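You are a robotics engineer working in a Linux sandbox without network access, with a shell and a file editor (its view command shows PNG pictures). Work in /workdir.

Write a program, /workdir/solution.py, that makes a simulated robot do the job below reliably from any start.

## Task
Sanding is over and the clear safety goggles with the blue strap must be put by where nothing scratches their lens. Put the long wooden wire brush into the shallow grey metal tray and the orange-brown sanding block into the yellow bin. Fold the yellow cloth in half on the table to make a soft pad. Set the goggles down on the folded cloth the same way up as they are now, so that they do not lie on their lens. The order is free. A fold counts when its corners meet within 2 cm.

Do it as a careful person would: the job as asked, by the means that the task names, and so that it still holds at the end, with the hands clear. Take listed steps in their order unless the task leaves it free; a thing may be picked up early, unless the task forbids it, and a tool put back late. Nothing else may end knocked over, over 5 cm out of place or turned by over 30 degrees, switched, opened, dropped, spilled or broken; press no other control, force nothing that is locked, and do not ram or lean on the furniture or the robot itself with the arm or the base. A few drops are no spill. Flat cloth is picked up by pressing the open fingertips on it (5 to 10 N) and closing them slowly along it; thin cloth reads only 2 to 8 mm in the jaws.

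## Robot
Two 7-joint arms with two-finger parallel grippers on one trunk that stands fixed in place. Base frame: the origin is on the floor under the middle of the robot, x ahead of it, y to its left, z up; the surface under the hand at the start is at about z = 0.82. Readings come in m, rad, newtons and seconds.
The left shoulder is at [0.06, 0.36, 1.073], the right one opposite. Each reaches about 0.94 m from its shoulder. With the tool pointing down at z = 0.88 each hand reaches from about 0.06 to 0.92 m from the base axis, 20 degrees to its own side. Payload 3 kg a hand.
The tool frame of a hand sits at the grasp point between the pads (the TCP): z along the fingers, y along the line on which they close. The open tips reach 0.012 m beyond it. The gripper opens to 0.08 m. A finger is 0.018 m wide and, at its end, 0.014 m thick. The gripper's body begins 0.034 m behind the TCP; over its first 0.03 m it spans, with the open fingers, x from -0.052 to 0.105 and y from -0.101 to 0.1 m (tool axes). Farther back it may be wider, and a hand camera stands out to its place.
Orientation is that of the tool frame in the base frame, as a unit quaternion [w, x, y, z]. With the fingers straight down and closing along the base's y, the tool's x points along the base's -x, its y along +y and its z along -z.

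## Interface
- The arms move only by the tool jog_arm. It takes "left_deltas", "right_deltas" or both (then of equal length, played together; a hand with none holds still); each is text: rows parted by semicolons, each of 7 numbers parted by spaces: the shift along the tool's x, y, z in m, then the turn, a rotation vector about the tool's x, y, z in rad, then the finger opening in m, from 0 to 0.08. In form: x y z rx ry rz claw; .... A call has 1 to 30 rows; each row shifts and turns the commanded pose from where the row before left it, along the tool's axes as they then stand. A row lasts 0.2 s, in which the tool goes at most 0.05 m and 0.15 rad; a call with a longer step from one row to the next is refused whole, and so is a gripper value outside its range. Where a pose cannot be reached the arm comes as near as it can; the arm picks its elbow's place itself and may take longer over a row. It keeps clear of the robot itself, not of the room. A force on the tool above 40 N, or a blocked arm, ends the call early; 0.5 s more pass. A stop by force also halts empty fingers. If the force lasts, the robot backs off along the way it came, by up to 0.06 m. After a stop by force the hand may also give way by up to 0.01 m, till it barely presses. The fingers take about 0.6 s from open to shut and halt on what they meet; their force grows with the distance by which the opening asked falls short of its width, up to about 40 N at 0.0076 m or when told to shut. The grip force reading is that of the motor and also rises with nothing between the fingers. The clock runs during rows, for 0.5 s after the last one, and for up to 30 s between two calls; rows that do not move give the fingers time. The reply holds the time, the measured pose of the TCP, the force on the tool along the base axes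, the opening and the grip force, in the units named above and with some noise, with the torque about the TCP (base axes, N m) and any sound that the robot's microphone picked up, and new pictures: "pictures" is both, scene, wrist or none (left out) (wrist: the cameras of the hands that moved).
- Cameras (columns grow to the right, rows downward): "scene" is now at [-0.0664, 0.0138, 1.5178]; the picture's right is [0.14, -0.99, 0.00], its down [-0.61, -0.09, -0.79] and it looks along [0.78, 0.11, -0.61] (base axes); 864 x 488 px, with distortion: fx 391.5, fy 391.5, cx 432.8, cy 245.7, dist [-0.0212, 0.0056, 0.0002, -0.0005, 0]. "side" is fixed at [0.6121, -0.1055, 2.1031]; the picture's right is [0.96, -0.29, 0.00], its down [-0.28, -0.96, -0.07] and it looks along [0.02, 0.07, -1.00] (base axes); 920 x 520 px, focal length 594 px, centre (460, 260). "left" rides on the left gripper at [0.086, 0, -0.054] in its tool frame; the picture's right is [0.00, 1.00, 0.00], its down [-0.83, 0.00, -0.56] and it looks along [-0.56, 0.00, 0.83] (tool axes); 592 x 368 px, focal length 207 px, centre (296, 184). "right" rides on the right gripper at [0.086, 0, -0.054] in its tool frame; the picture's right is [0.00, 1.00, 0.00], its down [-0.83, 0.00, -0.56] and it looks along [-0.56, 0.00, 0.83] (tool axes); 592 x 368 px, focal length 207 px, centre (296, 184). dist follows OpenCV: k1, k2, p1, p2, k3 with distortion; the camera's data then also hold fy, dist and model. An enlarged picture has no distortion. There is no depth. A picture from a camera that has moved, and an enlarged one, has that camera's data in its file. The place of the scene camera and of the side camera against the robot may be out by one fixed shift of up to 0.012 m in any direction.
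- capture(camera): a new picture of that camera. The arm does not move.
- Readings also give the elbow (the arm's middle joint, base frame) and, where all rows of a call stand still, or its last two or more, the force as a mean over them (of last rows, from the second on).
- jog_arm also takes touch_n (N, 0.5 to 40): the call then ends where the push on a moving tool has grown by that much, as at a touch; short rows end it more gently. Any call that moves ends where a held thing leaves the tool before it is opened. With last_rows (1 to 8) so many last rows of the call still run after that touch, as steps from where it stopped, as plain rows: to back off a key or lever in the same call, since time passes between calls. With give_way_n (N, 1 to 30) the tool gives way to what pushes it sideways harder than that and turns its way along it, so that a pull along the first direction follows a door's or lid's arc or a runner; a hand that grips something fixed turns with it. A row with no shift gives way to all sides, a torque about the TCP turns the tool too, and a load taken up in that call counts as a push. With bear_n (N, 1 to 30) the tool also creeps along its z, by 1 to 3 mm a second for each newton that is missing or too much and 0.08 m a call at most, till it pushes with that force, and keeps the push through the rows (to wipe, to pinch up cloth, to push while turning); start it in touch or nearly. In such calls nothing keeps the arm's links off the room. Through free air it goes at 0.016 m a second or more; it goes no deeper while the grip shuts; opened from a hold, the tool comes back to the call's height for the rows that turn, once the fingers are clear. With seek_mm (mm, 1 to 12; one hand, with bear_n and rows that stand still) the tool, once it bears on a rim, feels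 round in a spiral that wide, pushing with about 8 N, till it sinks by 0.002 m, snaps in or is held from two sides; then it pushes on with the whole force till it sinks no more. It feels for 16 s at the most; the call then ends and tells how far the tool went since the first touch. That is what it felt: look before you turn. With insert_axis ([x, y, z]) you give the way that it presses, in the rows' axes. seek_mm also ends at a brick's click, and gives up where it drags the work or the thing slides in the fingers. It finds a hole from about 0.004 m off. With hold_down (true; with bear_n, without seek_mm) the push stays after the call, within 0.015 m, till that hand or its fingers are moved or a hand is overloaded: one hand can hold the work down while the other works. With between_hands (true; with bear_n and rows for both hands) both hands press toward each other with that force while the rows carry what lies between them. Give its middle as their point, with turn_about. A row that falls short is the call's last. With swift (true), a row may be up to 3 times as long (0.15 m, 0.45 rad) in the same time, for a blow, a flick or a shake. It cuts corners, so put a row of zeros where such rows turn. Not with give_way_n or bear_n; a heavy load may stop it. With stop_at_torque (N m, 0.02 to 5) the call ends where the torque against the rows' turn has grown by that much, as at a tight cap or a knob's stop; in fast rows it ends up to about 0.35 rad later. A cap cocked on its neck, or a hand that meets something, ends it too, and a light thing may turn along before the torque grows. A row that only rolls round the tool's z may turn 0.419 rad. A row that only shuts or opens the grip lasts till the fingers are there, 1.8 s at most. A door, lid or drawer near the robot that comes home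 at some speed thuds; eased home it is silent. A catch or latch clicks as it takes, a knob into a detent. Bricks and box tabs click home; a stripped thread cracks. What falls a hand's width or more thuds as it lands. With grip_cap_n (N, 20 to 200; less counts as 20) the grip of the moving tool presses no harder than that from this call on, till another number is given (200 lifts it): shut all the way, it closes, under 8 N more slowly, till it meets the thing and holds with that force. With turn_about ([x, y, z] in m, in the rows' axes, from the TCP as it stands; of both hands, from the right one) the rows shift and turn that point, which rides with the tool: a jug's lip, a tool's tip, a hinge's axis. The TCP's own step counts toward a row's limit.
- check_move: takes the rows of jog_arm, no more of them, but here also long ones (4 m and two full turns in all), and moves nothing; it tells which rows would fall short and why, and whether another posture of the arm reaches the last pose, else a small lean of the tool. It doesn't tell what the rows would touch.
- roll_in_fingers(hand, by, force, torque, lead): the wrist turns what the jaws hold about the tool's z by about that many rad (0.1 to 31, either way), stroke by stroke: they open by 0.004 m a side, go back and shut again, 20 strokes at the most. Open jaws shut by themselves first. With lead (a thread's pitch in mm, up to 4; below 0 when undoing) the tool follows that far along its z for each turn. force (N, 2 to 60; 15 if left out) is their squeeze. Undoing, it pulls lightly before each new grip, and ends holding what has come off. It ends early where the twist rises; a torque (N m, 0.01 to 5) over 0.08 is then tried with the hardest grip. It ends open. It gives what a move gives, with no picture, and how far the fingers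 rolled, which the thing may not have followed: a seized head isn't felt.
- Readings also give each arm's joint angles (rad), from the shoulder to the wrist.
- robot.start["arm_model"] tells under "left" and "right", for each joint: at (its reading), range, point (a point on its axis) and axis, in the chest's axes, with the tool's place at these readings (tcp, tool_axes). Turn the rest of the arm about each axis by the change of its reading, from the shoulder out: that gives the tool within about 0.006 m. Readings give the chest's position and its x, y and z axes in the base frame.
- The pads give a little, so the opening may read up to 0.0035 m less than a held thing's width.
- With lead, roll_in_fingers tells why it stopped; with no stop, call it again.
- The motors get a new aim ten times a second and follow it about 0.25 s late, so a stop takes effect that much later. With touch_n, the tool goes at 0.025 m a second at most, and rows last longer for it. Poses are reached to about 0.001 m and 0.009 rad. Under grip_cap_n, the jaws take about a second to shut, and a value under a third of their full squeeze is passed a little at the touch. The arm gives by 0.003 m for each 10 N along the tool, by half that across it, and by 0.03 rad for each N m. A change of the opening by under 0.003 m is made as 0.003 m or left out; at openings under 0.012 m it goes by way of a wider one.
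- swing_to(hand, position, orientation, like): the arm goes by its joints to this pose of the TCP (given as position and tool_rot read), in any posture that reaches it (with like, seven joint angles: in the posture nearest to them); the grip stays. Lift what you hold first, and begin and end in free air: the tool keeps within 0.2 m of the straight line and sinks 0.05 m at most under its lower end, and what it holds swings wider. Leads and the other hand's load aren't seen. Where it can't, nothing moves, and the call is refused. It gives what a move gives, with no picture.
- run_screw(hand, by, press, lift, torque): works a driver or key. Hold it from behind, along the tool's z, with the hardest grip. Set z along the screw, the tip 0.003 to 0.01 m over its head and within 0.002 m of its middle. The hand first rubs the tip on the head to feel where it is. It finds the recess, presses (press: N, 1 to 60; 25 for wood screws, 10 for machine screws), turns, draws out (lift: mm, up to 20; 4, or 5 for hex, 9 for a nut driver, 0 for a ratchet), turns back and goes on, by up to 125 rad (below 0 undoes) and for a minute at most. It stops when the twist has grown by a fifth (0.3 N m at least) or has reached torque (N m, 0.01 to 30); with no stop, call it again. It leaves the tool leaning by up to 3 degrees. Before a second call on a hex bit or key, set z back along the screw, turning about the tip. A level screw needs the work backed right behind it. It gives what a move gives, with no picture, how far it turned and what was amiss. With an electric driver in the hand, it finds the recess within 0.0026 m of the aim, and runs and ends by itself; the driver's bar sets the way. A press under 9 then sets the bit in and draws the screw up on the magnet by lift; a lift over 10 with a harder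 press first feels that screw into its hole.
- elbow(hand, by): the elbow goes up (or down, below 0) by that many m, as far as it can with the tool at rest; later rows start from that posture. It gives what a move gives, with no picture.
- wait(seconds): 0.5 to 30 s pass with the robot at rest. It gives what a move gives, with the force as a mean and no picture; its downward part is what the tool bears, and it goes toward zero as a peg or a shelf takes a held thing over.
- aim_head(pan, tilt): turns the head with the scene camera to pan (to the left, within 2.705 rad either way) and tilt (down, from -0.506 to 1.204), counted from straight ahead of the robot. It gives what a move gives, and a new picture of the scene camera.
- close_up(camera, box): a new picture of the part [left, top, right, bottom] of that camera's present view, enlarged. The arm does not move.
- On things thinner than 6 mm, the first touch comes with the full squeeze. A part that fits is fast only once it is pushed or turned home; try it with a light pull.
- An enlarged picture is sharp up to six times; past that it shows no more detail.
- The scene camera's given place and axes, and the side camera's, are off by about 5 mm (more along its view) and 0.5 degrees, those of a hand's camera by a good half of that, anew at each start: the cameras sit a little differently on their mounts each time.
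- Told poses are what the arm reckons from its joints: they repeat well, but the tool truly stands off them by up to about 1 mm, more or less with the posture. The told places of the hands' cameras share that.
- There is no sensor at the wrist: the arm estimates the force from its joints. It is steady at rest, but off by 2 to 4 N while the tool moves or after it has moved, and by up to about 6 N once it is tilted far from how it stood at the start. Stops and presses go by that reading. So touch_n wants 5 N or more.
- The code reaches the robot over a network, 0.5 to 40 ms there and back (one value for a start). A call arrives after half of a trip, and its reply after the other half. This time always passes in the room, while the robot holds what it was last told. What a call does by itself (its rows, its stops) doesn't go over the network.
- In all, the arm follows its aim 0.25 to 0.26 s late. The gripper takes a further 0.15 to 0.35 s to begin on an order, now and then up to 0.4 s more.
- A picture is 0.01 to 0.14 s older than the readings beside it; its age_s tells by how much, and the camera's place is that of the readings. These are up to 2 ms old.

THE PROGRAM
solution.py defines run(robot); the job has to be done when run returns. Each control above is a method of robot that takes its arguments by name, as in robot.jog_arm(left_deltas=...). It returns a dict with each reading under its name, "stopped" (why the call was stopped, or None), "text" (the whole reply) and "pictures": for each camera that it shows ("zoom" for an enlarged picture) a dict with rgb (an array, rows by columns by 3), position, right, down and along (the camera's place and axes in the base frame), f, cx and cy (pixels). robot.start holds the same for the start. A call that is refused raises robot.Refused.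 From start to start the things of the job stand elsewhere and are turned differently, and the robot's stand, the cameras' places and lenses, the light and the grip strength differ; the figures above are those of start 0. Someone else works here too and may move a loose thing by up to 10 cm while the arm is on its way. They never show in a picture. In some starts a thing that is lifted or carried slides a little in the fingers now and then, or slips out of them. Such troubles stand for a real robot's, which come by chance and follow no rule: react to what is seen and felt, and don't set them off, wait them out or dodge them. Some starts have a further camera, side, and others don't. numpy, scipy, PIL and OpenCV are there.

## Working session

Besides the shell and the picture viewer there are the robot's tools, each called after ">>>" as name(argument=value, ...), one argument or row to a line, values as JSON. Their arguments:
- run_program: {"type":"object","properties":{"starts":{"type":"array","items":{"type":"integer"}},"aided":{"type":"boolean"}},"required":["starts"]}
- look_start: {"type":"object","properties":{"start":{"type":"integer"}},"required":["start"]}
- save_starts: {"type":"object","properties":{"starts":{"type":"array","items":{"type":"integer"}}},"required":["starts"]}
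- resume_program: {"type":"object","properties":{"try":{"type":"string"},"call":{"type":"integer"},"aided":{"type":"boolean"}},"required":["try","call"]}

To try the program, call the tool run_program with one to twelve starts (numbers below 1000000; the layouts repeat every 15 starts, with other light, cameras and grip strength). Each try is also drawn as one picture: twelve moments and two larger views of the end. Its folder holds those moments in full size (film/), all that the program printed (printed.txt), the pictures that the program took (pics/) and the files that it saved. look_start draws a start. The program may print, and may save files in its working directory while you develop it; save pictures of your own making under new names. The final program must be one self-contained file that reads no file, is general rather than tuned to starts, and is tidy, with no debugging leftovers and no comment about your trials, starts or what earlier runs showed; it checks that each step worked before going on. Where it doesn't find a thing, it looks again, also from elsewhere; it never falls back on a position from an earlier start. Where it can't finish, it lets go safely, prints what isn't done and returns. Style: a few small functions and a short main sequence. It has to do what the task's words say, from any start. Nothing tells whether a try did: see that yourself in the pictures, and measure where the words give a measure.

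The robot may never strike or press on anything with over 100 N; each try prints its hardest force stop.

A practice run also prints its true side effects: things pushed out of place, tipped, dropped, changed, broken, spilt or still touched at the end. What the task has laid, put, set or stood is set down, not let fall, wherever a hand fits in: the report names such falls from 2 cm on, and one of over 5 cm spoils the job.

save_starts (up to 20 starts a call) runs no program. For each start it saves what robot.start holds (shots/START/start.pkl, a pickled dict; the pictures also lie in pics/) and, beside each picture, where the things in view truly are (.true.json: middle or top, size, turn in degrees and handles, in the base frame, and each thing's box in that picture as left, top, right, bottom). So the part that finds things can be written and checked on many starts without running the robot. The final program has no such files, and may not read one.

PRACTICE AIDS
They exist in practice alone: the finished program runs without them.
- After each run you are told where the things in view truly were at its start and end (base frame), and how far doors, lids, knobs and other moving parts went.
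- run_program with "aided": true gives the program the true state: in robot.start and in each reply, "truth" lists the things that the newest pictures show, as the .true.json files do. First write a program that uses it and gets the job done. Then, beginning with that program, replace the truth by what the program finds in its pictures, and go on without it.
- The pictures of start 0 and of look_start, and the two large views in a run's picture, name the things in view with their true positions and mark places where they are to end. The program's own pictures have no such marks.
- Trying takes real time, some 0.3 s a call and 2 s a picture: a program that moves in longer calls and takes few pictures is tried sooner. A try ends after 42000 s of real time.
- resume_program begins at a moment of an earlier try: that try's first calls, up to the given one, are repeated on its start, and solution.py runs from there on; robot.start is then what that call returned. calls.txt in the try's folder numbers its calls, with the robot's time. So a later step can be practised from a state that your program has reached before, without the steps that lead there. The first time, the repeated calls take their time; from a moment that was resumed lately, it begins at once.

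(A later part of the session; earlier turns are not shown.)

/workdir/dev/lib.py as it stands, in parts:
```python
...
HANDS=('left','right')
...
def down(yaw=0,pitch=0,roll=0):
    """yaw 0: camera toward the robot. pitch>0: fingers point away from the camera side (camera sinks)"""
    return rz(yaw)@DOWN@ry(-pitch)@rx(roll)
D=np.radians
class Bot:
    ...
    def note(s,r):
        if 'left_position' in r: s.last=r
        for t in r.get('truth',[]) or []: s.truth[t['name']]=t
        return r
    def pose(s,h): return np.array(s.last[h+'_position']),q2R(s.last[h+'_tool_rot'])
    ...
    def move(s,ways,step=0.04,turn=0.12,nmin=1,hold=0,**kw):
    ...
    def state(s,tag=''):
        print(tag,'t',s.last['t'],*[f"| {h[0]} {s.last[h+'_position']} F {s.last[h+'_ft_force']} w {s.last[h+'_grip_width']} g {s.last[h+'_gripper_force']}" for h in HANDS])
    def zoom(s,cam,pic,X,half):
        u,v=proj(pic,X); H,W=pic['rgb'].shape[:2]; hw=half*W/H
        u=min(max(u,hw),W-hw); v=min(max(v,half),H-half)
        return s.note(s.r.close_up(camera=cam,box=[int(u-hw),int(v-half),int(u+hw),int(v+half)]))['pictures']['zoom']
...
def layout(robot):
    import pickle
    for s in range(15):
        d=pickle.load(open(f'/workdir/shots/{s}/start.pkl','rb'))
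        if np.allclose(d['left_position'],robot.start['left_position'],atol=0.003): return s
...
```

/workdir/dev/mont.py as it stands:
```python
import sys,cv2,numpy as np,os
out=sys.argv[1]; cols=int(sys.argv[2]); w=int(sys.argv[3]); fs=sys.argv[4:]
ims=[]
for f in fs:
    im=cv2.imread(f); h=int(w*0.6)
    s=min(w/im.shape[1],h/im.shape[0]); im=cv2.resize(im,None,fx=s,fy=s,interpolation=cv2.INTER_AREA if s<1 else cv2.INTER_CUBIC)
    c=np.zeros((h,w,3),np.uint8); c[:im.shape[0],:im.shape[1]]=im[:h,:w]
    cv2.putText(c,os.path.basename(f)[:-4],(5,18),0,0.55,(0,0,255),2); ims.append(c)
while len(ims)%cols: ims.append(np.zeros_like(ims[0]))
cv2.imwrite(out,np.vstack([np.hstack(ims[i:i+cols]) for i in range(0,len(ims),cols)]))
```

View /workdir/dev/m.jpg

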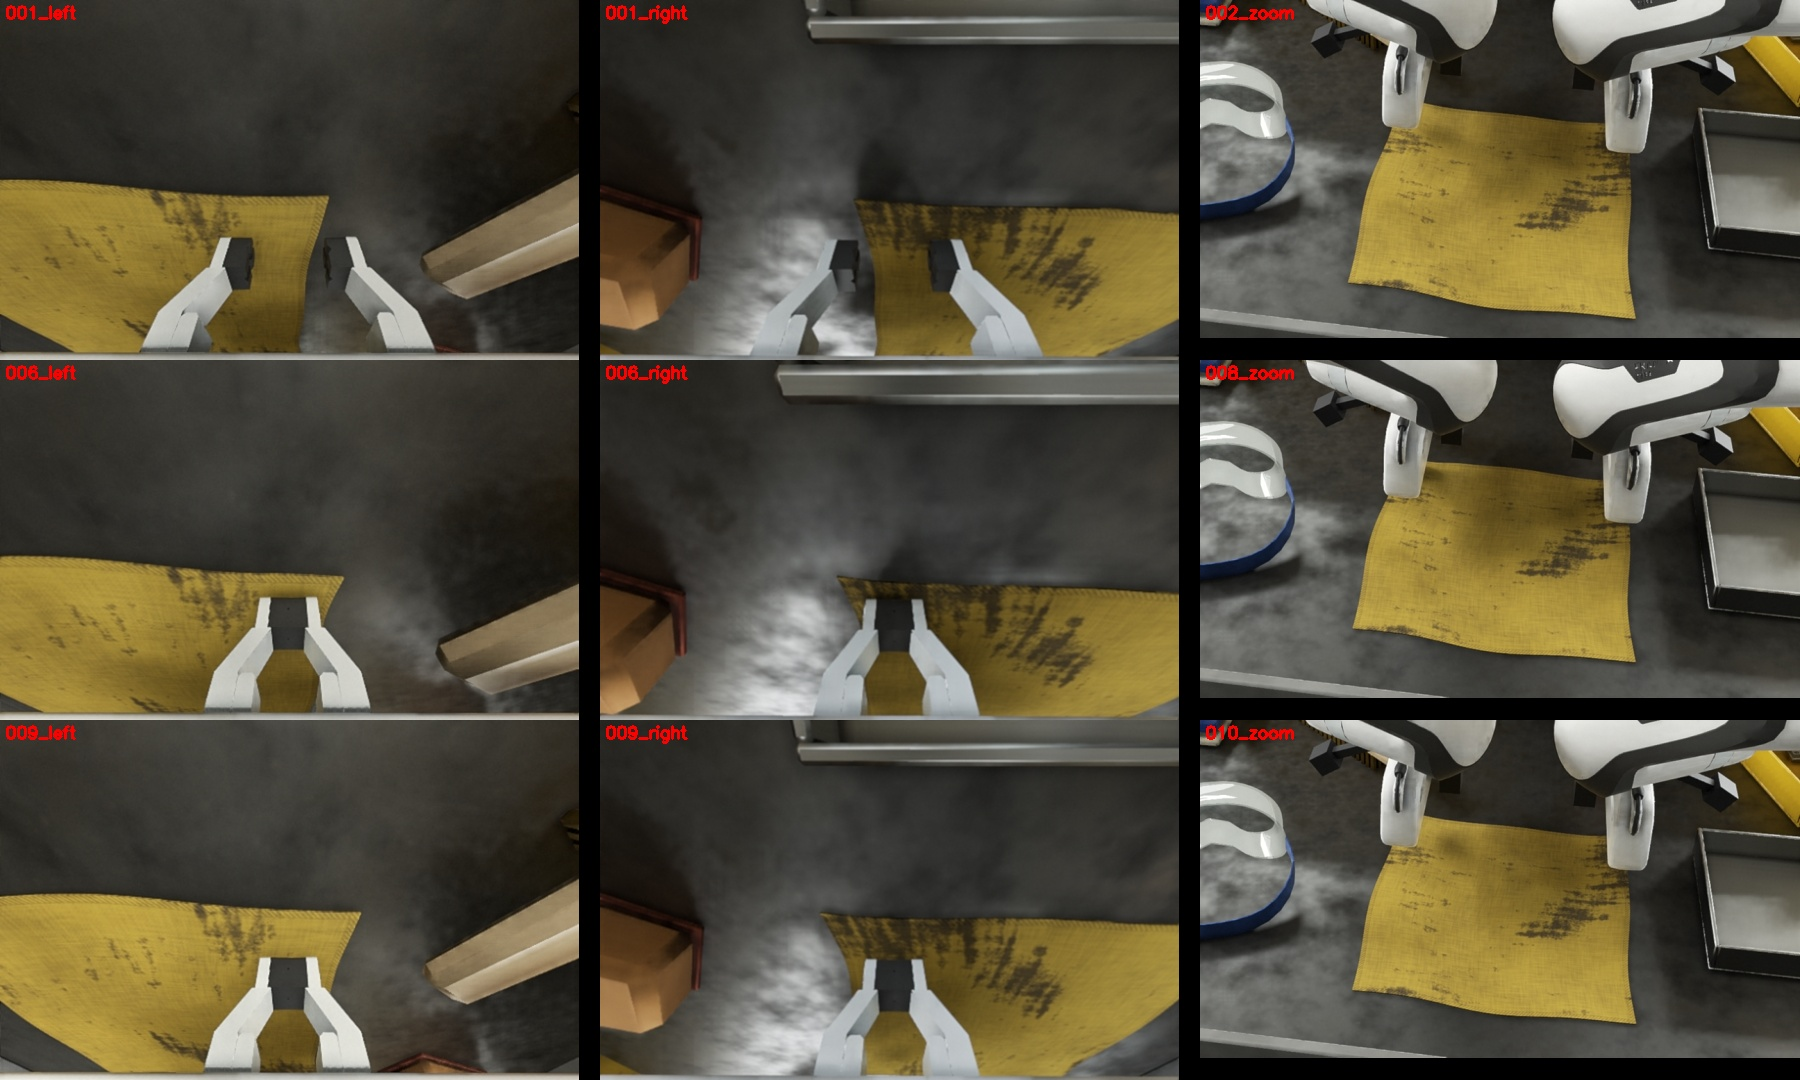

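```bash
cd /workdir; cat > solution.py <<'E'
import sys; sys.path.insert(0,'/workdir/dev')
from lib import *
import time
def run(robot):
    b=Bot(robot); t0=time.time(); lay=layout(robot)
    sc=robot.start['pictures']['scene']
    C=np.array(b.truth['polishing cloth']['own_corners']); fr,fl,nl,nr=C
    def look(tag):
        b.zoom('scene',sc,C.mean(0)+[0,0,0.03],70)
        t=b.truth['polishing cloth']; print(tag,t['own_corners'],t['top_z'],t['lies_open'],round(time.time()-t0))
    up=np.array([0,0,1.])
    if lay==0:
        w=0.06; ix,iy=0.05,0.015
        R={'left':down(D(-90)),'right':down(D(90))}
    if lay==1:
        w=0.06; ix,iy=0.04,0.04
        R={'left':down(D(-135)),'right':down(D(135))}
    P={'left':fl+[-ix,-iy,0],'right':fr+[-ix,iy,0]}
    Q={'left':nl+[ix,-iy,0],'right':nr+[ix,iy,0]}
    b.move({h:[(P[h]+up*0.15,R[h],w),(P[h]+up*0.015,R[h],w)] for h in HANDS}); b.state('above')
    r=b.move({h:[(b.pose(h)[0],R[h],w)] for h in HANDS},nmin=5,bear_n=8,pictures='wrist'); b.state('press')
    r=b.move({h:[(b.pose(h)[0],R[h],0.0)] for h in HANDS},nmin=6,hold=2,bear_n=8,pictures='wrist'); b.state('closed')
    look('closed')
    b.move({h:[(P[h]+up*0.04+[-0.005,0,0],R[h],0.0)] for h in HANDS},step=0.01,pictures='wrist'); b.state('lift')
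    look('lift')
    def arc(h,a): 
        m=(P[h]+Q[h])/2; return m+(P[h]-m)*np.cos(a)+up*(0.012+0.08*np.sin(a))
    b.move({h:[(arc(h,D(a)),R[h],0.0) for a in range(30,91,15)] for h in HANDS},step=0.015,pictures='wrist'); b.state('mid')
    look('mid')
    b.move({h:[(arc(h,D(a)),R[h],0.0) for a in range(105,175,15)]+[(Q[h]+up*0.02,R[h],0.0)] for h in HANDS},step=0.015,pictures='wrist'); b.state('end')
    look('end')
    b.move({h:[(Q[h]+up*0.02,R[h],0.04)] for h in HANDS},nmin=2,hold=2,pictures='wrist'); b.state('open')
    look('open')
    b.move({h:[(Q[h]+up*0.25,R[h],0.04)] for h in HANDS},step=0.03,pictures='wrist'); b.state('up')
    look('up')
E
```

```text
(no output)
```

>>> run_program(
  starts=[0,1],
  aided=true,
)

```text
start 0: the program ran to its end; ended at 38 s after 14 calls; force stops 1, the hardest at 45 N; side effects: none; picture: runs/005_start0/film.png
truly, at the start (base frame, m): wire brush middle [0.852, 0.223, 0.839], turned 51.0 degrees; silver plug tray top [0.644, -0.3, 0.824], turned 90.0 degrees; sanding block middle [0.88, -0.091, 0.837], turned -30.0 degrees; parts bin middle [0.896, -0.365, 0.87], turned -157.0 degrees; polishing cloth middle [0.599, 0.031, 0.821], its own corners [[0.732, -0.105, 0.821], [0.736, 0.155, 0.821], [0.473, 0.162, 0.821], [0.469, -0.098, 0.821]], 100% lying open; body repair table top top [0.71, -0.2, 0.82], turned 90.0 degrees; safety goggles middle [0.609, 0.33, 0.857], turned 111.0 degrees; plug tray middle [0.644, -0.3, 0.837], turned 90.0 degrees
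truly, at the end (base frame, m): wire brush middle [0.852, 0.223, 0.839], turned 51.0 degrees; silver plug tray top [0.644, -0.3, 0.824], turned 90.0 degrees; sanding block middle [0.88, -0.091, 0.837], turned -30.0 degrees; parts bin middle [0.896, -0.365, 0.87], turned -157.0 degrees; polishing cloth middle [0.542, 0.029, 0.824], its own corners [[0.527, -0.103, 0.832], [0.541, 0.153, 0.825], [0.505, 0.156, 0.821], [0.506, -0.104, 0.821]], 45% lying open; body repair table top top [0.71, -0.2, 0.82], turned 90.0 degrees; safety goggles middle [0.609, 0.33, 0.857], turned 111.0 degrees; plug tray middle [0.644, -0.3, 0.837], turned 90.0 degrees
above t 4.3 | l [0.6858, 0.1396, 0.8356] F [-1.3, -2.2, -1.9] w 0.0601 g 0.0 | r [0.6819, -0.0899, 0.8345] F [-2.1, 0.0, -2.5] w 0.0601 g 0.0
press t 5.8 | l [0.6861, 0.1397, 0.8334] F [-2.3, -2.5, 8.1] w 0.0601 g 0.0 | r [0.6828, -0.0892, 0.8338] F [-2.5, 2.1, 7.7] w 0.0601 g 0.2
closed t 28.0 | l [0.6869, 0.1395, 0.8335] F [-1.5, -1.2, 7.6] w 0.0029 g 8.9 | r [0.6828, -0.0895, 0.8337] F [-0.3, -1.1, 7.5] w 0.0029 g 10.8
closed [[0.704, -0.104, 0.821], [0.709, 0.155, 0.821], [0.497, 0.16, 0.821], [0.497, -0.1, 0.821]] 0.842 0.89 130
lift t 29.1 | l [0.6795, 0.1402, 0.855] F [1.0, -2.2, -3.2] w 0.0029 g 8.6 | r [0.6757, -0.09, 0.856] F [-2.4, 1.0, -0.3] w 0.0027 g 9.9
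lift [[0.675, -0.104, 0.824], [0.68, 0.156, 0.821], [0.494, 0.16, 0.821], [0.494, -0.1, 0.821]] 0.863 0.8 139
mid t 31.7 | l [0.6052, 0.1436, 0.9133] F [0.4, -1.8, -2.2] w 0.0029 g 8.7 | r [0.6007, -0.0862, 0.9135] F [0.3, -0.1, -1.4] w 0.0027 g 9.8
mid [[0.602, -0.1, 0.881], [0.607, 0.16, 0.879], [0.493, 0.16, 0.821], [0.497, -0.1, 0.821]] 0.921 0.51 155
end t 34.5 | l [0.522, 0.1471, 0.8414] F [0.4, -3.5, 0.9] w 0.0029 g 8.1 | r [0.521, -0.081, 0.8493] F [-1.3, 1.9, 17.6] w 0.0029 g 10.6
end [[0.526, -0.097, 0.822], [0.543, 0.162, 0.824], [0.505, 0.16, 0.821], [0.497, -0.099, 0.821]] 0.857 0.43 174
   stopped: stopped in row 3 (right hand): the force on the tool passed its limit at 45 N (the readings are from after the stop); the commanded pose is now the measured one
open t 35.6 | l [0.5235, 0.1472, 0.8404] F [0.2, -2.1, -1.5] w 0.0399 g 0.0 | r [0.5188, -0.0848, 0.8351] F [-2.8, 0.1, -1.1] w 0.0399 g 0.1
open [[0.536, -0.098, 0.825], [0.544, 0.152, 0.825], [0.505, 0.156, 0.821], [0.506, -0.104, 0.821]] 0.85 0.43 181
up t 37.8 | l [0.5233, 0.1466, 1.0701] F [0.7, -2.0, -3.4] w 0.0399 g 0.1 | r [0.5193, -0.0836, 1.0715] F [-1.6, 1.9, -2.0] w 0.0399 g 0.0
up [[0.527, -0.103, 0.832], [0.541, 0.153, 0.825], [0.505, 0.156, 0.821], [0.506, -0.104, 0.821]] 0.841 0.45 188

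start 1: the program ran to its end; ended at 19 s after 14 calls; force stops 0; side effects: none; picture: runs/005_start1/film.png
truly, at the start (base frame, m): wire brush middle [0.892, 0.23, 0.839], turned -37.0 degrees; silver plug tray top [0.665, -0.3, 0.824], turned 90.0 degrees; sanding block middle [0.83, 0.042, 0.837], turned 47.0 degrees; parts bin middle [0.888, -0.324, 0.87], turned 28.0 degrees; polishing cloth middle [0.599, 0.032, 0.821], its own corners [[0.732, -0.105, 0.821], [0.736, 0.156, 0.821], [0.473, 0.163, 0.821], [0.469, -0.098, 0.821]], 100% lying open; body repair table top top [0.71, -0.2, 0.82], turned 90.0 degrees; safety goggles middle [0.661, 0.373, 0.857], turned -26.0 degrees; plug tray middle [0.665, -0.3, 0.837], turned 90.0 degrees
truly, at the end (base frame, m): wire brush middle [0.892, 0.23, 0.839], turned -37.0 degrees; silver plug tray top [0.665, -0.3, 0.824], turned 90.0 degrees; sanding block middle [0.83, 0.042, 0.837], turned 47.0 degrees; parts bin middle [0.888, -0.324, 0.87], turned 28.0 degrees; polishing cloth middle [0.544, 0.018, 0.829], its own corners [[0.562, -0.08, 0.822], [0.666, -0.021, 0.821], [0.524, 0.177, 0.821], [0.458, -0.066, 0.821]], 57% lying open; body repair table top top [0.71, -0.2, 0.82], turned 90.0 degrees; safety goggles middle [0.661, 0.373, 0.857], turned -26.0 degrees; plug tray middle [0.665, -0.3, 0.837], turned 90.0 degrees
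above t 5.5 | l [0.6965, 0.1162, 0.8354] F [-0.7, 0.1, 1.1] w 0.0602 g 0.1 | r [0.6922, -0.0652, 0.8358] F [-2.2, -1.2, 0.2] w 0.0611 g 0.1
press t 7.0 | l [0.6971, 0.1155, 0.8341] F [-1.7, 0.7, 8.8] w 0.0602 g 0.3 | r [0.6925, -0.0646, 0.8339] F [-0.7, -0.1, 7.1] w 0.0602 g 0.0
closed t 9.2 | l [0.6969, 0.1148, 0.8343] F [-1.6, -1.5, 8.9] w 0.0 g 20.2 | r [0.6923, -0.0643, 0.8338] F [-0.2, 0.8, 7.1] w 0.0032 g 6.0
closed [[0.733, -0.102, 0.825], [0.75, 0.125, 0.821], [0.505, 0.169, 0.821], [0.493, -0.09, 0.821]] 0.84 0.87 28
lift t 10.3 | l [0.6905, 0.1172, 0.8565] F [-0.3, -1.0, 0.0] w 0.0 g 20.5 | r [0.6862, -0.0665, 0.8563] F [-0.4, 0.0, 0.0] w 0.0032 g 6.2
lift [[0.734, -0.092, 0.848], [0.757, 0.117, 0.821], [0.502, 0.169, 0.821], [0.492, -0.09, 0.821]] 0.856 0.89 35
mid t 12.8 | l [0.6044, 0.1204, 0.9127] F [0.2, -0.3, 0.2] w 0.0 g 20.3 | r [0.6004, -0.0617, 0.9132] F [-1.5, -0.8, 0.1] w 0.0032 g 5.7
mid [[0.649, -0.088, 0.905], [0.718, 0.023, 0.821], [0.516, 0.17, 0.821], [0.465, -0.083, 0.821]] 0.913 0.69 49
end t 15.6 | l [0.5127, 0.1225, 0.8412] F [-0.5, -1.2, -0.5] w 0.0 g 20.2 | r [0.5088, -0.0583, 0.8409] F [-0.5, -0.3, 1.7] w 0.0032 g 5.9
end [[0.557, -0.084, 0.833], [0.654, -0.018, 0.821], [0.523, 0.168, 0.821], [0.448, -0.071, 0.821]] 0.859 0.55 63
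open t 16.9 | l [0.5132, 0.1236, 0.8411] F [0.3, -2.1, -1.2] w 0.04 g 0.1 | r [0.5095, -0.0575, 0.8416] F [-0.6, -0.3, 0.5] w 0.0403 g 0.2
open [[0.564, -0.079, 0.821], [0.666, -0.021, 0.821], [0.524, 0.177, 0.821], [0.458, -0.065, 0.821]] 0.861 0.57 72
up t 19.1 | l [0.5137, 0.1228, 1.0709] F [-0.6, -0.5, -0.4] w 0.04 g 0.1 | r [0.5096, -0.0583, 1.0711] F [-0.1, -0.6, -0.6] w 0.0403 g 0.2
up [[0.562, -0.08, 0.822], [0.666, -0.021, 0.821], [0.524, 0.177, 0.821], [0.458, -0.066, 0.821]] 0.862 0.57 79
```

```bash
cd /workdir; R=runs/005_start0; python3 dev/mont.py dev/m.jpg 3 600 $(ls $R/pics/*.png | sed -n 7,24p); R=runs/005_start1; python3 dev/mont.py dev/m2.jpg 3 600 $(ls $R/pics/*.png | sed -n '5,12p;24p')
```

```text
(no output)
```

View /workdir/dev/m.jpg

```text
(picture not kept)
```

View /workdir/dev/m2.jpg

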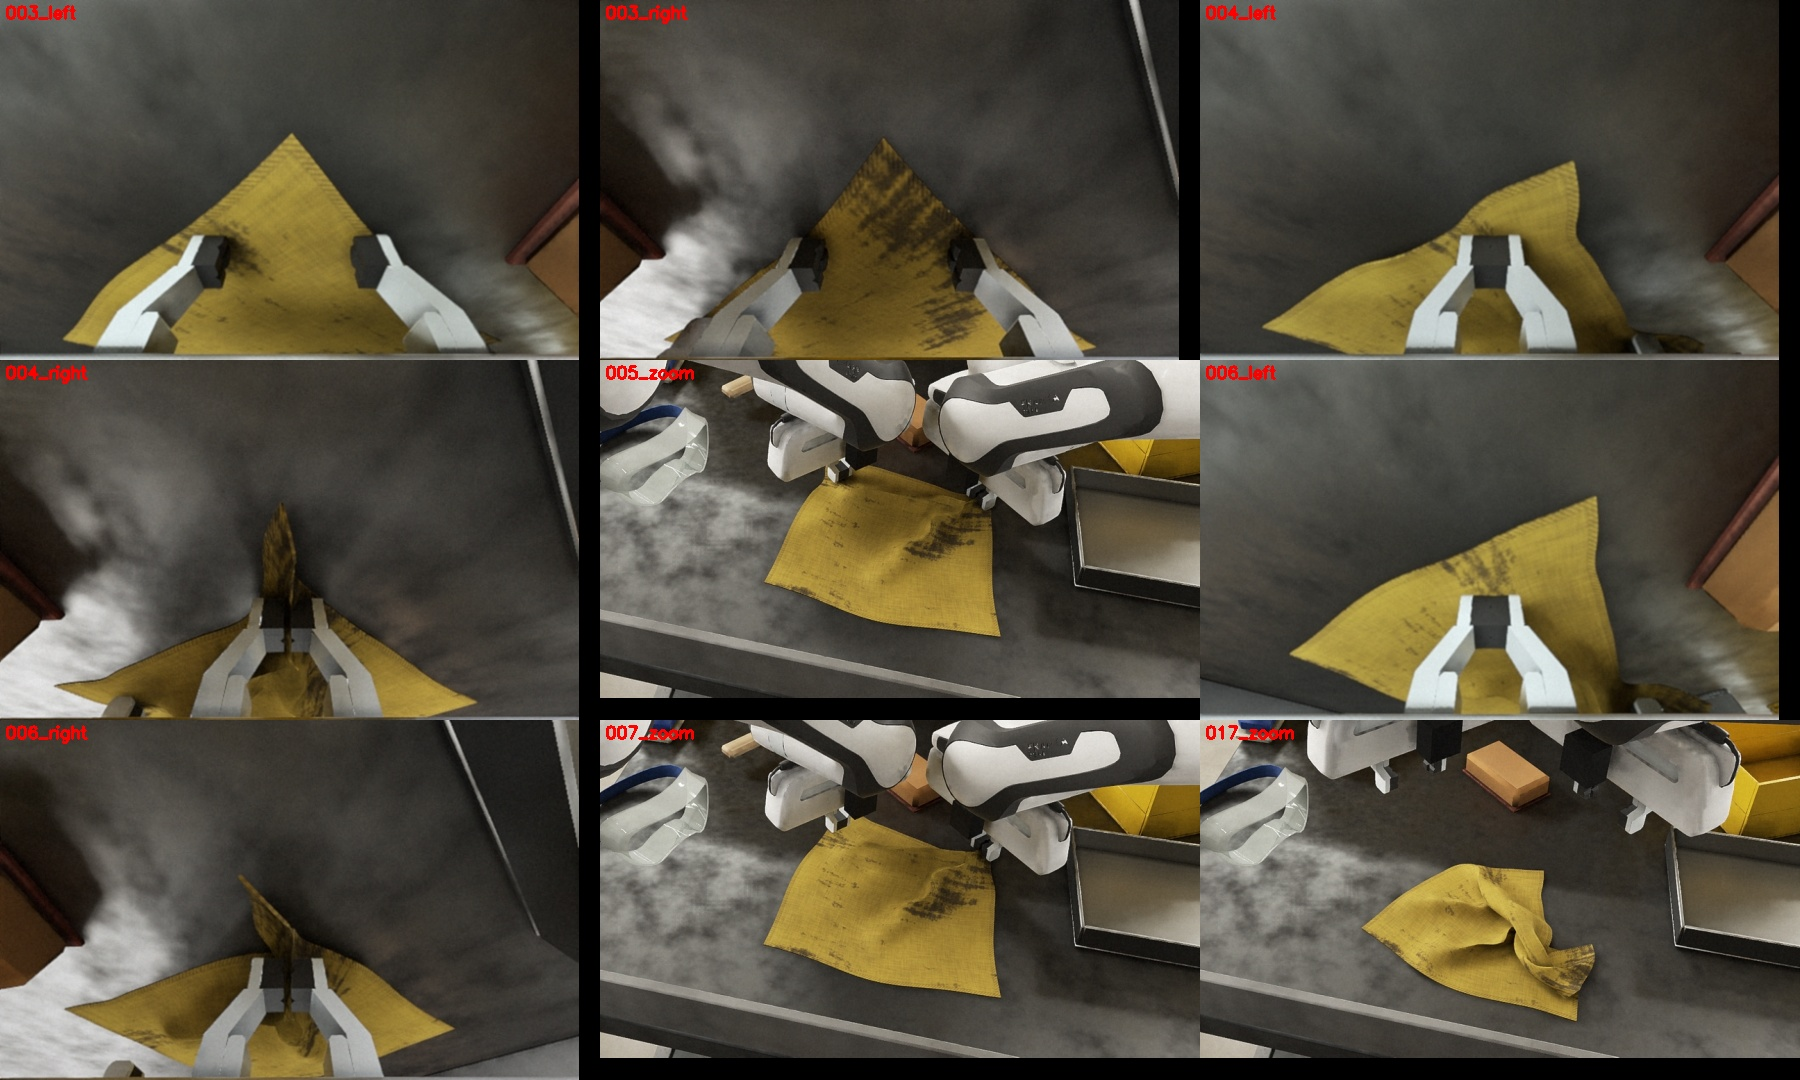

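```bash
cd /workdir; cat > solution.py <<'E'
import sys; sys.path.insert(0,'/workdir/dev')
from lib import *
import time
def run(robot):
    b=Bot(robot); t0=time.time(); lay=layout(robot); print(time.ctime())
    sc=robot.start['pictures']['scene']
    C=np.array(b.truth['polishing cloth']['own_corners']); fr,fl,nl,nr=C
    def look(tag):
        b.zoom('scene',sc,C.mean(0)+[0,0,0.03],70)
        t=b.truth['polishing cloth']; print(tag,t['own_corners'],t['top_z'],t['lies_open'],round(time.time()-t0))
    up=np.array([0,0,1.]); X=np.array([1.,0,0])
    w,iy={0:(0.06,0.02),1:(0.045,0.03),9:(0.06,0.03)}[lay]
    R={'left':down(D(-90)),'right':down(D(90))}
    P={'left':(fl+nl)/2+[0,-iy,0],'right':(fr+nr)/2+[0,iy,0]}
    b.move({h:[(P[h]+up*0.15,R[h],w),(P[h]+up*0.016,R[h],w)] for h in HANDS}); b.state('above')
    r=b.move({h:[(b.pose(h)[0],b.pose(h)[1],w)] for h in HANDS},nmin=5,bear_n=8); b.state('press'); print(r['text'].split('\n')[-1])
    n=8
    rows='; '.join(f'0 0 0 0 0 {0.003*(-1)**k} {w*(1-k/n):.4f}' for k in range(1,n+1))+'; 0 0 0 0 0 0 0'
    r=b.note(robot.jog_arm(left_deltas=rows,right_deltas=rows,bear_n=8,pictures='wrist')); b.claw={h:0 for h in HANDS}; b.state('closed'); print(r['text'].split('\n')[-1])
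    look('closed')
    b.move({h:[(P[h]+up*0.145,R[h],0.0),(P[h]+up*0.145-X*0.06,R[h],0.0)] for h in HANDS},step=0.015,pictures='wrist'); b.state('lift')
    look('lift')
    b.move({h:[(P[h]+up*0.11-X*0.02,R[h],0.0),(P[h]+up*0.03+X*0.07,R[h],0.0),(P[h]+up*0.022+X*0.085,R[h],0.0)] for h in HANDS},step=0.012,pictures='wrist'); b.state('end')
    look('end')
    b.move({h:[(b.pose(h)[0],R[h],0.05)] for h in HANDS},nmin=1,pictures='wrist'); b.state('open')
    look('open')
    b.move({h:[(b.pose(h)[0]+up*0.2,R[h],0.05)] for h in HANDS},step=0.03,pictures='wrist'); b.state('up')
    look('up'); print(time.ctime())
E
```

```text
(no output)
```

>>> run_program(
  starts=[0,1,9],
  aided=true,
)

```text
start 0: the program ran to its end; ended at 19 s after 12 calls; force stops 0; side effects: none; picture: runs/006_start0/film.png
truly, at the start (base frame, m): wire brush middle [0.852, 0.223, 0.839], turned 51.0 degrees; silver plug tray top [0.644, -0.3, 0.824], turned 90.0 degrees; sanding block middle [0.88, -0.091, 0.837], turned -30.0 degrees; parts bin middle [0.896, -0.365, 0.87], turned -157.0 degrees; polishing cloth middle [0.599, 0.031, 0.821], its own corners [[0.732, -0.105, 0.821], [0.736, 0.155, 0.821], [0.473, 0.162, 0.821], [0.469, -0.098, 0.821]], 100% lying open; body repair table top top [0.71, -0.2, 0.82], turned 90.0 degrees; safety goggles middle [0.609, 0.33, 0.857], turned 111.0 degrees; plug tray middle [0.644, -0.3, 0.837], turned 90.0 degrees
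truly, at the end (base frame, m): wire brush middle [0.852, 0.223, 0.839], turned 51.0 degrees; silver plug tray top [0.644, -0.3, 0.824], turned 90.0 degrees; sanding block middle [0.88, -0.091, 0.837], turned -30.0 degrees; parts bin middle [0.896, -0.365, 0.87], turned -157.0 degrees; polishing cloth middle [0.643, 0.034, 0.823], its own corners [[0.582, -0.1, 0.821], [0.588, 0.161, 0.821], [0.582, 0.163, 0.823], [0.58, -0.095, 0.822]], 53% lying open; body repair table top top [0.71, -0.2, 0.82], turned 90.0 degrees; safety goggles middle [0.609, 0.33, 0.857], turned 111.0 degrees; plug tray middle [0.644, -0.3, 0.837], turned 90.0 degrees; wheel weight middle [0.86, -0.293, 0.827], turned -145.0 degrees; wheel weight middle [0.905, -0.267, 0.827], turned -146.0 degrees; wheel weight middle [0.881, -0.33, 0.827], turned -156.0 degrees; wheel weight middle [0.923, -0.31, 0.827], turned -169.0 degrees; felt pad middle [0.9, 0.43, 0.84], turned -180.0 degrees
Fri Jan  1 06:28:56 2027
above t 4.2 | l [0.6044, 0.1381, 0.8374] F [-1.4, -2.0, -1.8] w 0.0601 g 0.0 | r [0.6003, -0.0816, 0.8364] F [0.2, 2.0, -0.7] w 0.0601 g 0.0
press t 5.7 | l [0.6053, 0.1378, 0.8335] F [-1.5, -1.1, 8.9] w 0.0601 g 0.2 | r [0.6013, -0.081, 0.8337] F [-3.6, -0.3, 8.6] w 0.0601 g 0.1
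head pan, tilt: [0.141, 0.661]
closed t 8.0 | l [0.6055, 0.1378, 0.8335] F [0.6, -2.3, 8.3] w 0.0029 g 7.3 | r [0.6009, -0.081, 0.8337] F [-1.8, 1.7, 9.0] w 0.0029 g 10.7
head pan, tilt: [0.141, 0.661]
closed [[0.707, -0.105, 0.821], [0.711, 0.155, 0.821], [0.5, 0.162, 0.821], [0.5, -0.098, 0.821]] 0.842 0.86 30
lift t 11.4 | l [0.5436, 0.138, 0.9606] F [1.0, -1.9, -1.0] w 0.0029 g 7.4 | r [0.5398, -0.0817, 0.9617] F [0.6, 1.3, -2.8] w 0.0029 g 10.8
lift [[0.534, -0.103, 0.84], [0.543, 0.157, 0.839], [0.541, 0.158, 0.84], [0.533, -0.1, 0.845]] 0.969 0.1 51
end t 15.5 | l [0.6901, 0.1387, 0.8429] F [-0.6, -1.2, -1.0] w 0.0029 g 7.6 | r [0.6853, -0.0813, 0.8428] F [-1.6, -0.2, -0.1] w 0.0029 g 10.3
end [[0.582, -0.101, 0.821], [0.588, 0.159, 0.821], [0.582, 0.162, 0.823], [0.581, -0.097, 0.822]] 0.851 0.5 76
open t 16.9 | l [0.6903, 0.1391, 0.8431] F [0.2, -1.2, -0.5] w 0.0504 g 0.1 | r [0.6858, -0.0815, 0.8423] F [-3.2, 2.0, -0.3] w 0.0498 g 0.1
open [[0.582, -0.1, 0.821], [0.588, 0.161, 0.821], [0.582, 0.163, 0.823], [0.58, -0.095, 0.822]] 0.842 0.53 84
up t 18.9 | l [0.6908, 0.1378, 1.0431] F [0.5, 0.2, -1.2] w 0.0504 g 0.1 | r [0.6847, -0.0811, 1.0422] F [-2.2, -0.2, -2.0] w 0.0498 g 0.1
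up [[0.582, -0.1, 0.821], [0.588, 0.161, 0.821], [0.582, 0.163, 0.823], [0.58, -0.095, 0.822]] 0.842 0.53 89
Fri Jan  1 06:30:24 2027

start 1: the program ran to its end; ended at 19 s after 12 calls; force stops 0; side effects: none; picture: runs/006_start1/film.png
truly, at the start (base frame, m): wire brush middle [0.892, 0.23, 0.839], turned -37.0 degrees; silver plug tray top [0.665, -0.3, 0.824], turned 90.0 degrees; sanding block middle [0.83, 0.042, 0.837], turned 47.0 degrees; parts bin middle [0.888, -0.324, 0.87], turned 28.0 degrees; polishing cloth middle [0.599, 0.032, 0.821], its own corners [[0.732, -0.105, 0.821], [0.736, 0.156, 0.821], [0.473, 0.163, 0.821], [0.469, -0.098, 0.821]], 100% lying open; body repair table top top [0.71, -0.2, 0.82], turned 90.0 degrees; safety goggles middle [0.661, 0.373, 0.857], turned -26.0 degrees; plug tray middle [0.665, -0.3, 0.837], turned 90.0 degrees
truly, at the end (base frame, m): wire brush middle [0.892, 0.23, 0.839], turned -37.0 degrees; silver plug tray top [0.665, -0.3, 0.824], turned 90.0 degrees; sanding block middle [0.83, 0.042, 0.837], turned 47.0 degrees; parts bin middle [0.888, -0.324, 0.87], turned 28.0 degrees; polishing cloth middle [0.638, 0.035, 0.826], its own corners [[0.705, -0.094, 0.821], [0.586, 0.106, 0.821], [0.573, 0.173, 0.821], [0.561, -0.084, 0.821]], 54% lying open; body repair table top top [0.71, -0.2, 0.82], turned 90.0 degrees; safety goggles middle [0.661, 0.373, 0.857], turned -26.0 degrees; plug tray middle [0.665, -0.3, 0.837], turned 90.0 degrees; wheel weight middle [0.866, -0.381, 0.827], turned 16.0 degrees; felt pad middle [0.9, 0.43, 0.84], turned -180.0 degrees; wheel weight middle [0.906, -0.357, 0.827], turned 29.0 degrees
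Fri Jan  1 06:28:51 2027
above t 4.2 | l [0.6047, 0.1288, 0.8369] F [0.6, -1.3, -0.2] w 0.0451 g 0.1 | r [0.6007, -0.0716, 0.8376] F [-0.8, 0.3, 0.4] w 0.0451 g 0.1
press t 5.7 | l [0.6052, 0.1287, 0.834] F [-1.5, -1.8, 8.1] w 0.0451 g 0.0 | r [0.6009, -0.0716, 0.8338] F [-2.2, -0.7, 8.6] w 0.0451 g 0.0
head pan, tilt: [0.241, 0.588]
closed t 8.0 | l [0.6058, 0.1276, 0.8338] F [-1.1, -3.6, 8.3] w 0.0029 g 5.8 | r [0.6009, -0.0701, 0.834] F [-0.6, 2.0, 7.9] w 0.0035 g 8.4
head pan, tilt: [0.241, 0.588]
closed [[0.698, -0.107, 0.821], [0.715, 0.152, 0.821], [0.502, 0.167, 0.821], [0.488, -0.092, 0.821]] 0.843 0.87 31
lift t 11.3 | l [0.5441, 0.1309, 0.962] F [-1.1, -2.1, -1.0] w 0.0032 g 6.3 | r [0.5407, -0.0721, 0.9622] F [-0.2, 0.8, 0.5] w 0.0026 g 7.0
lift [[0.594, -0.103, 0.871], [0.559, 0.152, 0.84], [0.534, 0.173, 0.842], [0.53, -0.079, 0.825]] 0.969 0.23 53
end t 15.5 | l [0.6898, 0.1305, 0.8426] F [-1.3, -2.0, -1.6] w 0.0029 g 6.2 | r [0.6857, -0.0721, 0.8422] F [-1.5, 0.8, 0.9] w 0.0026 g 7.1
end [[0.719, -0.09, 0.821], [0.597, 0.115, 0.821], [0.59, 0.177, 0.821], [0.566, -0.08, 0.821]] 0.849 0.54 79
open t 16.8 | l [0.6896, 0.1306, 0.8424] F [-0.1, -2.1, -1.4] w 0.0506 g 0.1 | r [0.686, -0.0725, 0.8423] F [-0.8, 0.0, 0.1] w 0.0499 g 0.0
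open [[0.704, -0.094, 0.821], [0.586, 0.105, 0.821], [0.574, 0.173, 0.821], [0.561, -0.084, 0.821]] 0.844 0.54 88
up t 18.7 | l [0.6894, 0.1308, 1.0429] F [-1.9, 0.0, 0.1] w 0.0506 g 0.0 | r [0.6848, -0.0718, 1.0428] F [-0.8, -1.1, -0.3] w 0.0499 g 0.0
up [[0.705, -0.094, 0.821], [0.586, 0.106, 0.821], [0.573, 0.173, 0.821], [0.561, -0.084, 0.821]] 0.844 0.54 94
Fri Jan  1 06:30:26 2027

start 9: the program ran to its end; ended at 19 s after 12 calls; force stops 0; side effects: none; picture: runs/006_start9/film.png
truly, at the start (base frame, m): wire brush middle [0.825, 0.185, 0.839], turned -8.0 degrees; silver plug tray top [0.571, -0.25, 0.824], turned 90.0 degrees; sanding block middle [0.789, 0.005, 0.837], turned 106.0 degrees; parts bin middle [0.796, -0.286, 0.87], turned -7.0 degrees; polishing cloth middle [0.499, 0.081, 0.821], its own corners [[0.632, -0.055, 0.821], [0.636, 0.205, 0.821], [0.373, 0.212, 0.821], [0.369, -0.048, 0.821]], 100% lying open; body repair table top top [0.61, -0.15, 0.82], turned 90.0 degrees; safety goggles middle [0.582, 0.337, 0.857], turned 168.0 degrees; plug tray middle [0.571, -0.25, 0.837], turned 90.0 degrees; wheel weight middle [0.745, -0.32, 0.827], turned -19.0 degrees; wheel weight middle [0.792, -0.324, 0.827], turned -6.0 degrees; wheel weight middle [0.739, -0.366, 0.827], turned 4.0 degrees
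truly, at the end (base frame, m): wire brush middle [0.825, 0.185, 0.839], turned -8.0 degrees; silver plug tray top [0.571, -0.25, 0.824], turned 90.0 degrees; sanding block middle [0.789, 0.005, 0.837], turned 106.0 degrees; parts bin middle [0.796, -0.286, 0.87], turned -7.0 degrees; polishing cloth middle [0.541, 0.082, 0.823], its own corners [[0.482, -0.052, 0.821], [0.484, 0.209, 0.821], [0.48, 0.209, 0.823], [0.48, -0.046, 0.822]], 55% lying open; body repair table top top [0.61, -0.15, 0.82], turned 90.0 degrees; safety goggles middle [0.582, 0.337, 0.857], turned 168.0 degrees; plug tray middle [0.571, -0.25, 0.837], turned 90.0 degrees; wheel weight middle [0.745, -0.32, 0.827], turned -19.0 degrees; felt pad middle [0.8, 0.48, 0.84], turned -180.0 degrees; wheel weight middle [0.792, -0.324, 0.827], turned -6.0 degrees; wheel weight middle [0.739, -0.366, 0.827], turned 4.0 degrees
Fri Jan  1 06:28:54 2027
above t 4.2 | l [0.5047, 0.178, 0.8365] F [-0.1, 0.2, 1.4] w 0.0601 g 0.1 | r [0.5002, -0.0211, 0.8376] F [-1.3, -0.7, 1.0] w 0.0601 g 0.1
press t 5.7 | l [0.5047, 0.1779, 0.8342] F [-0.1, 0.5, 6.5] w 0.0601 g 0.0 | r [0.5009, -0.0209, 0.8337] F [0.9, -1.7, 7.7] w 0.0601 g 0.1
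head pan, tilt: [0.183, 0.927]
closed t 8.0 | l [0.5051, 0.1781, 0.8342] F [0.5, -1.2, 7.9] w 0.0026 g 5.4 | r [0.5004, -0.0207, 0.8337] F [-0.3, -0.5, 7.6] w 0.0026 g 41.0
head pan, tilt: [0.183, 0.927]
closed [[0.608, -0.055, 0.821], [0.61, 0.206, 0.821], [0.401, 0.211, 0.821], [0.4, -0.047, 0.821]] 0.842 0.85 28
lift t 11.1 | l [0.4451, 0.1789, 0.9625] F [1.4, -1.7, 0.7] w 0.0026 g 5.1 | r [0.4416, -0.0219, 0.9635] F [1.4, 2.3, -0.7] w 0.0026 g 41.2
lift [[0.428, -0.053, 0.844], [0.44, 0.207, 0.84], [0.438, 0.204, 0.839], [0.427, -0.048, 0.846]] 0.97 0.13 48
end t 15.4 | l [0.5887, 0.1791, 0.8411] F [1.2, -0.7, 2.1] w 0.0026 g 5.2 | r [0.5862, -0.0211, 0.8426] F [-0.3, 0.3, 1.6] w 0.0026 g 40.7
end [[0.484, -0.052, 0.821], [0.484, 0.208, 0.821], [0.48, 0.209, 0.823], [0.482, -0.047, 0.822]] 0.849 0.5 73
open t 17.0 | l [0.5889, 0.1794, 0.8412] F [0.3, 0.0, 1.0] w 0.0502 g 0.0 | r [0.5861, -0.0212, 0.8423] F [0.7, -1.1, 0.8] w 0.0498 g 0.1
open [[0.482, -0.052, 0.821], [0.484, 0.209, 0.821], [0.48, 0.209, 0.823], [0.48, -0.046, 0.822]] 0.842 0.55 82
up t 18.9 | l [0.5887, 0.1794, 1.042] F [1.3, 0.0, -0.3] w 0.0502 g 0.1 | r [0.5851, -0.0221, 1.0416] F [1.6, -0.2, -0.7] w 0.0498 g 0.0
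up [[0.482, -0.052, 0.821], [0.484, 0.209, 0.821], [0.48, 0.209, 0.823], [0.48, -0.046, 0.822]] 0.842 0.55 87
Fri Jan  1 06:30:21 2027
```

```bash
cd /workdir; python3 dev/mont.py dev/m.jpg 3 560 $(ls runs/006_start0/pics/*.png | sed -n '5,10p;17,19p') $(ls runs/006_start1/pics/*.png | sed -n '5,10p;17,19p')
```

```text
(no output)
```

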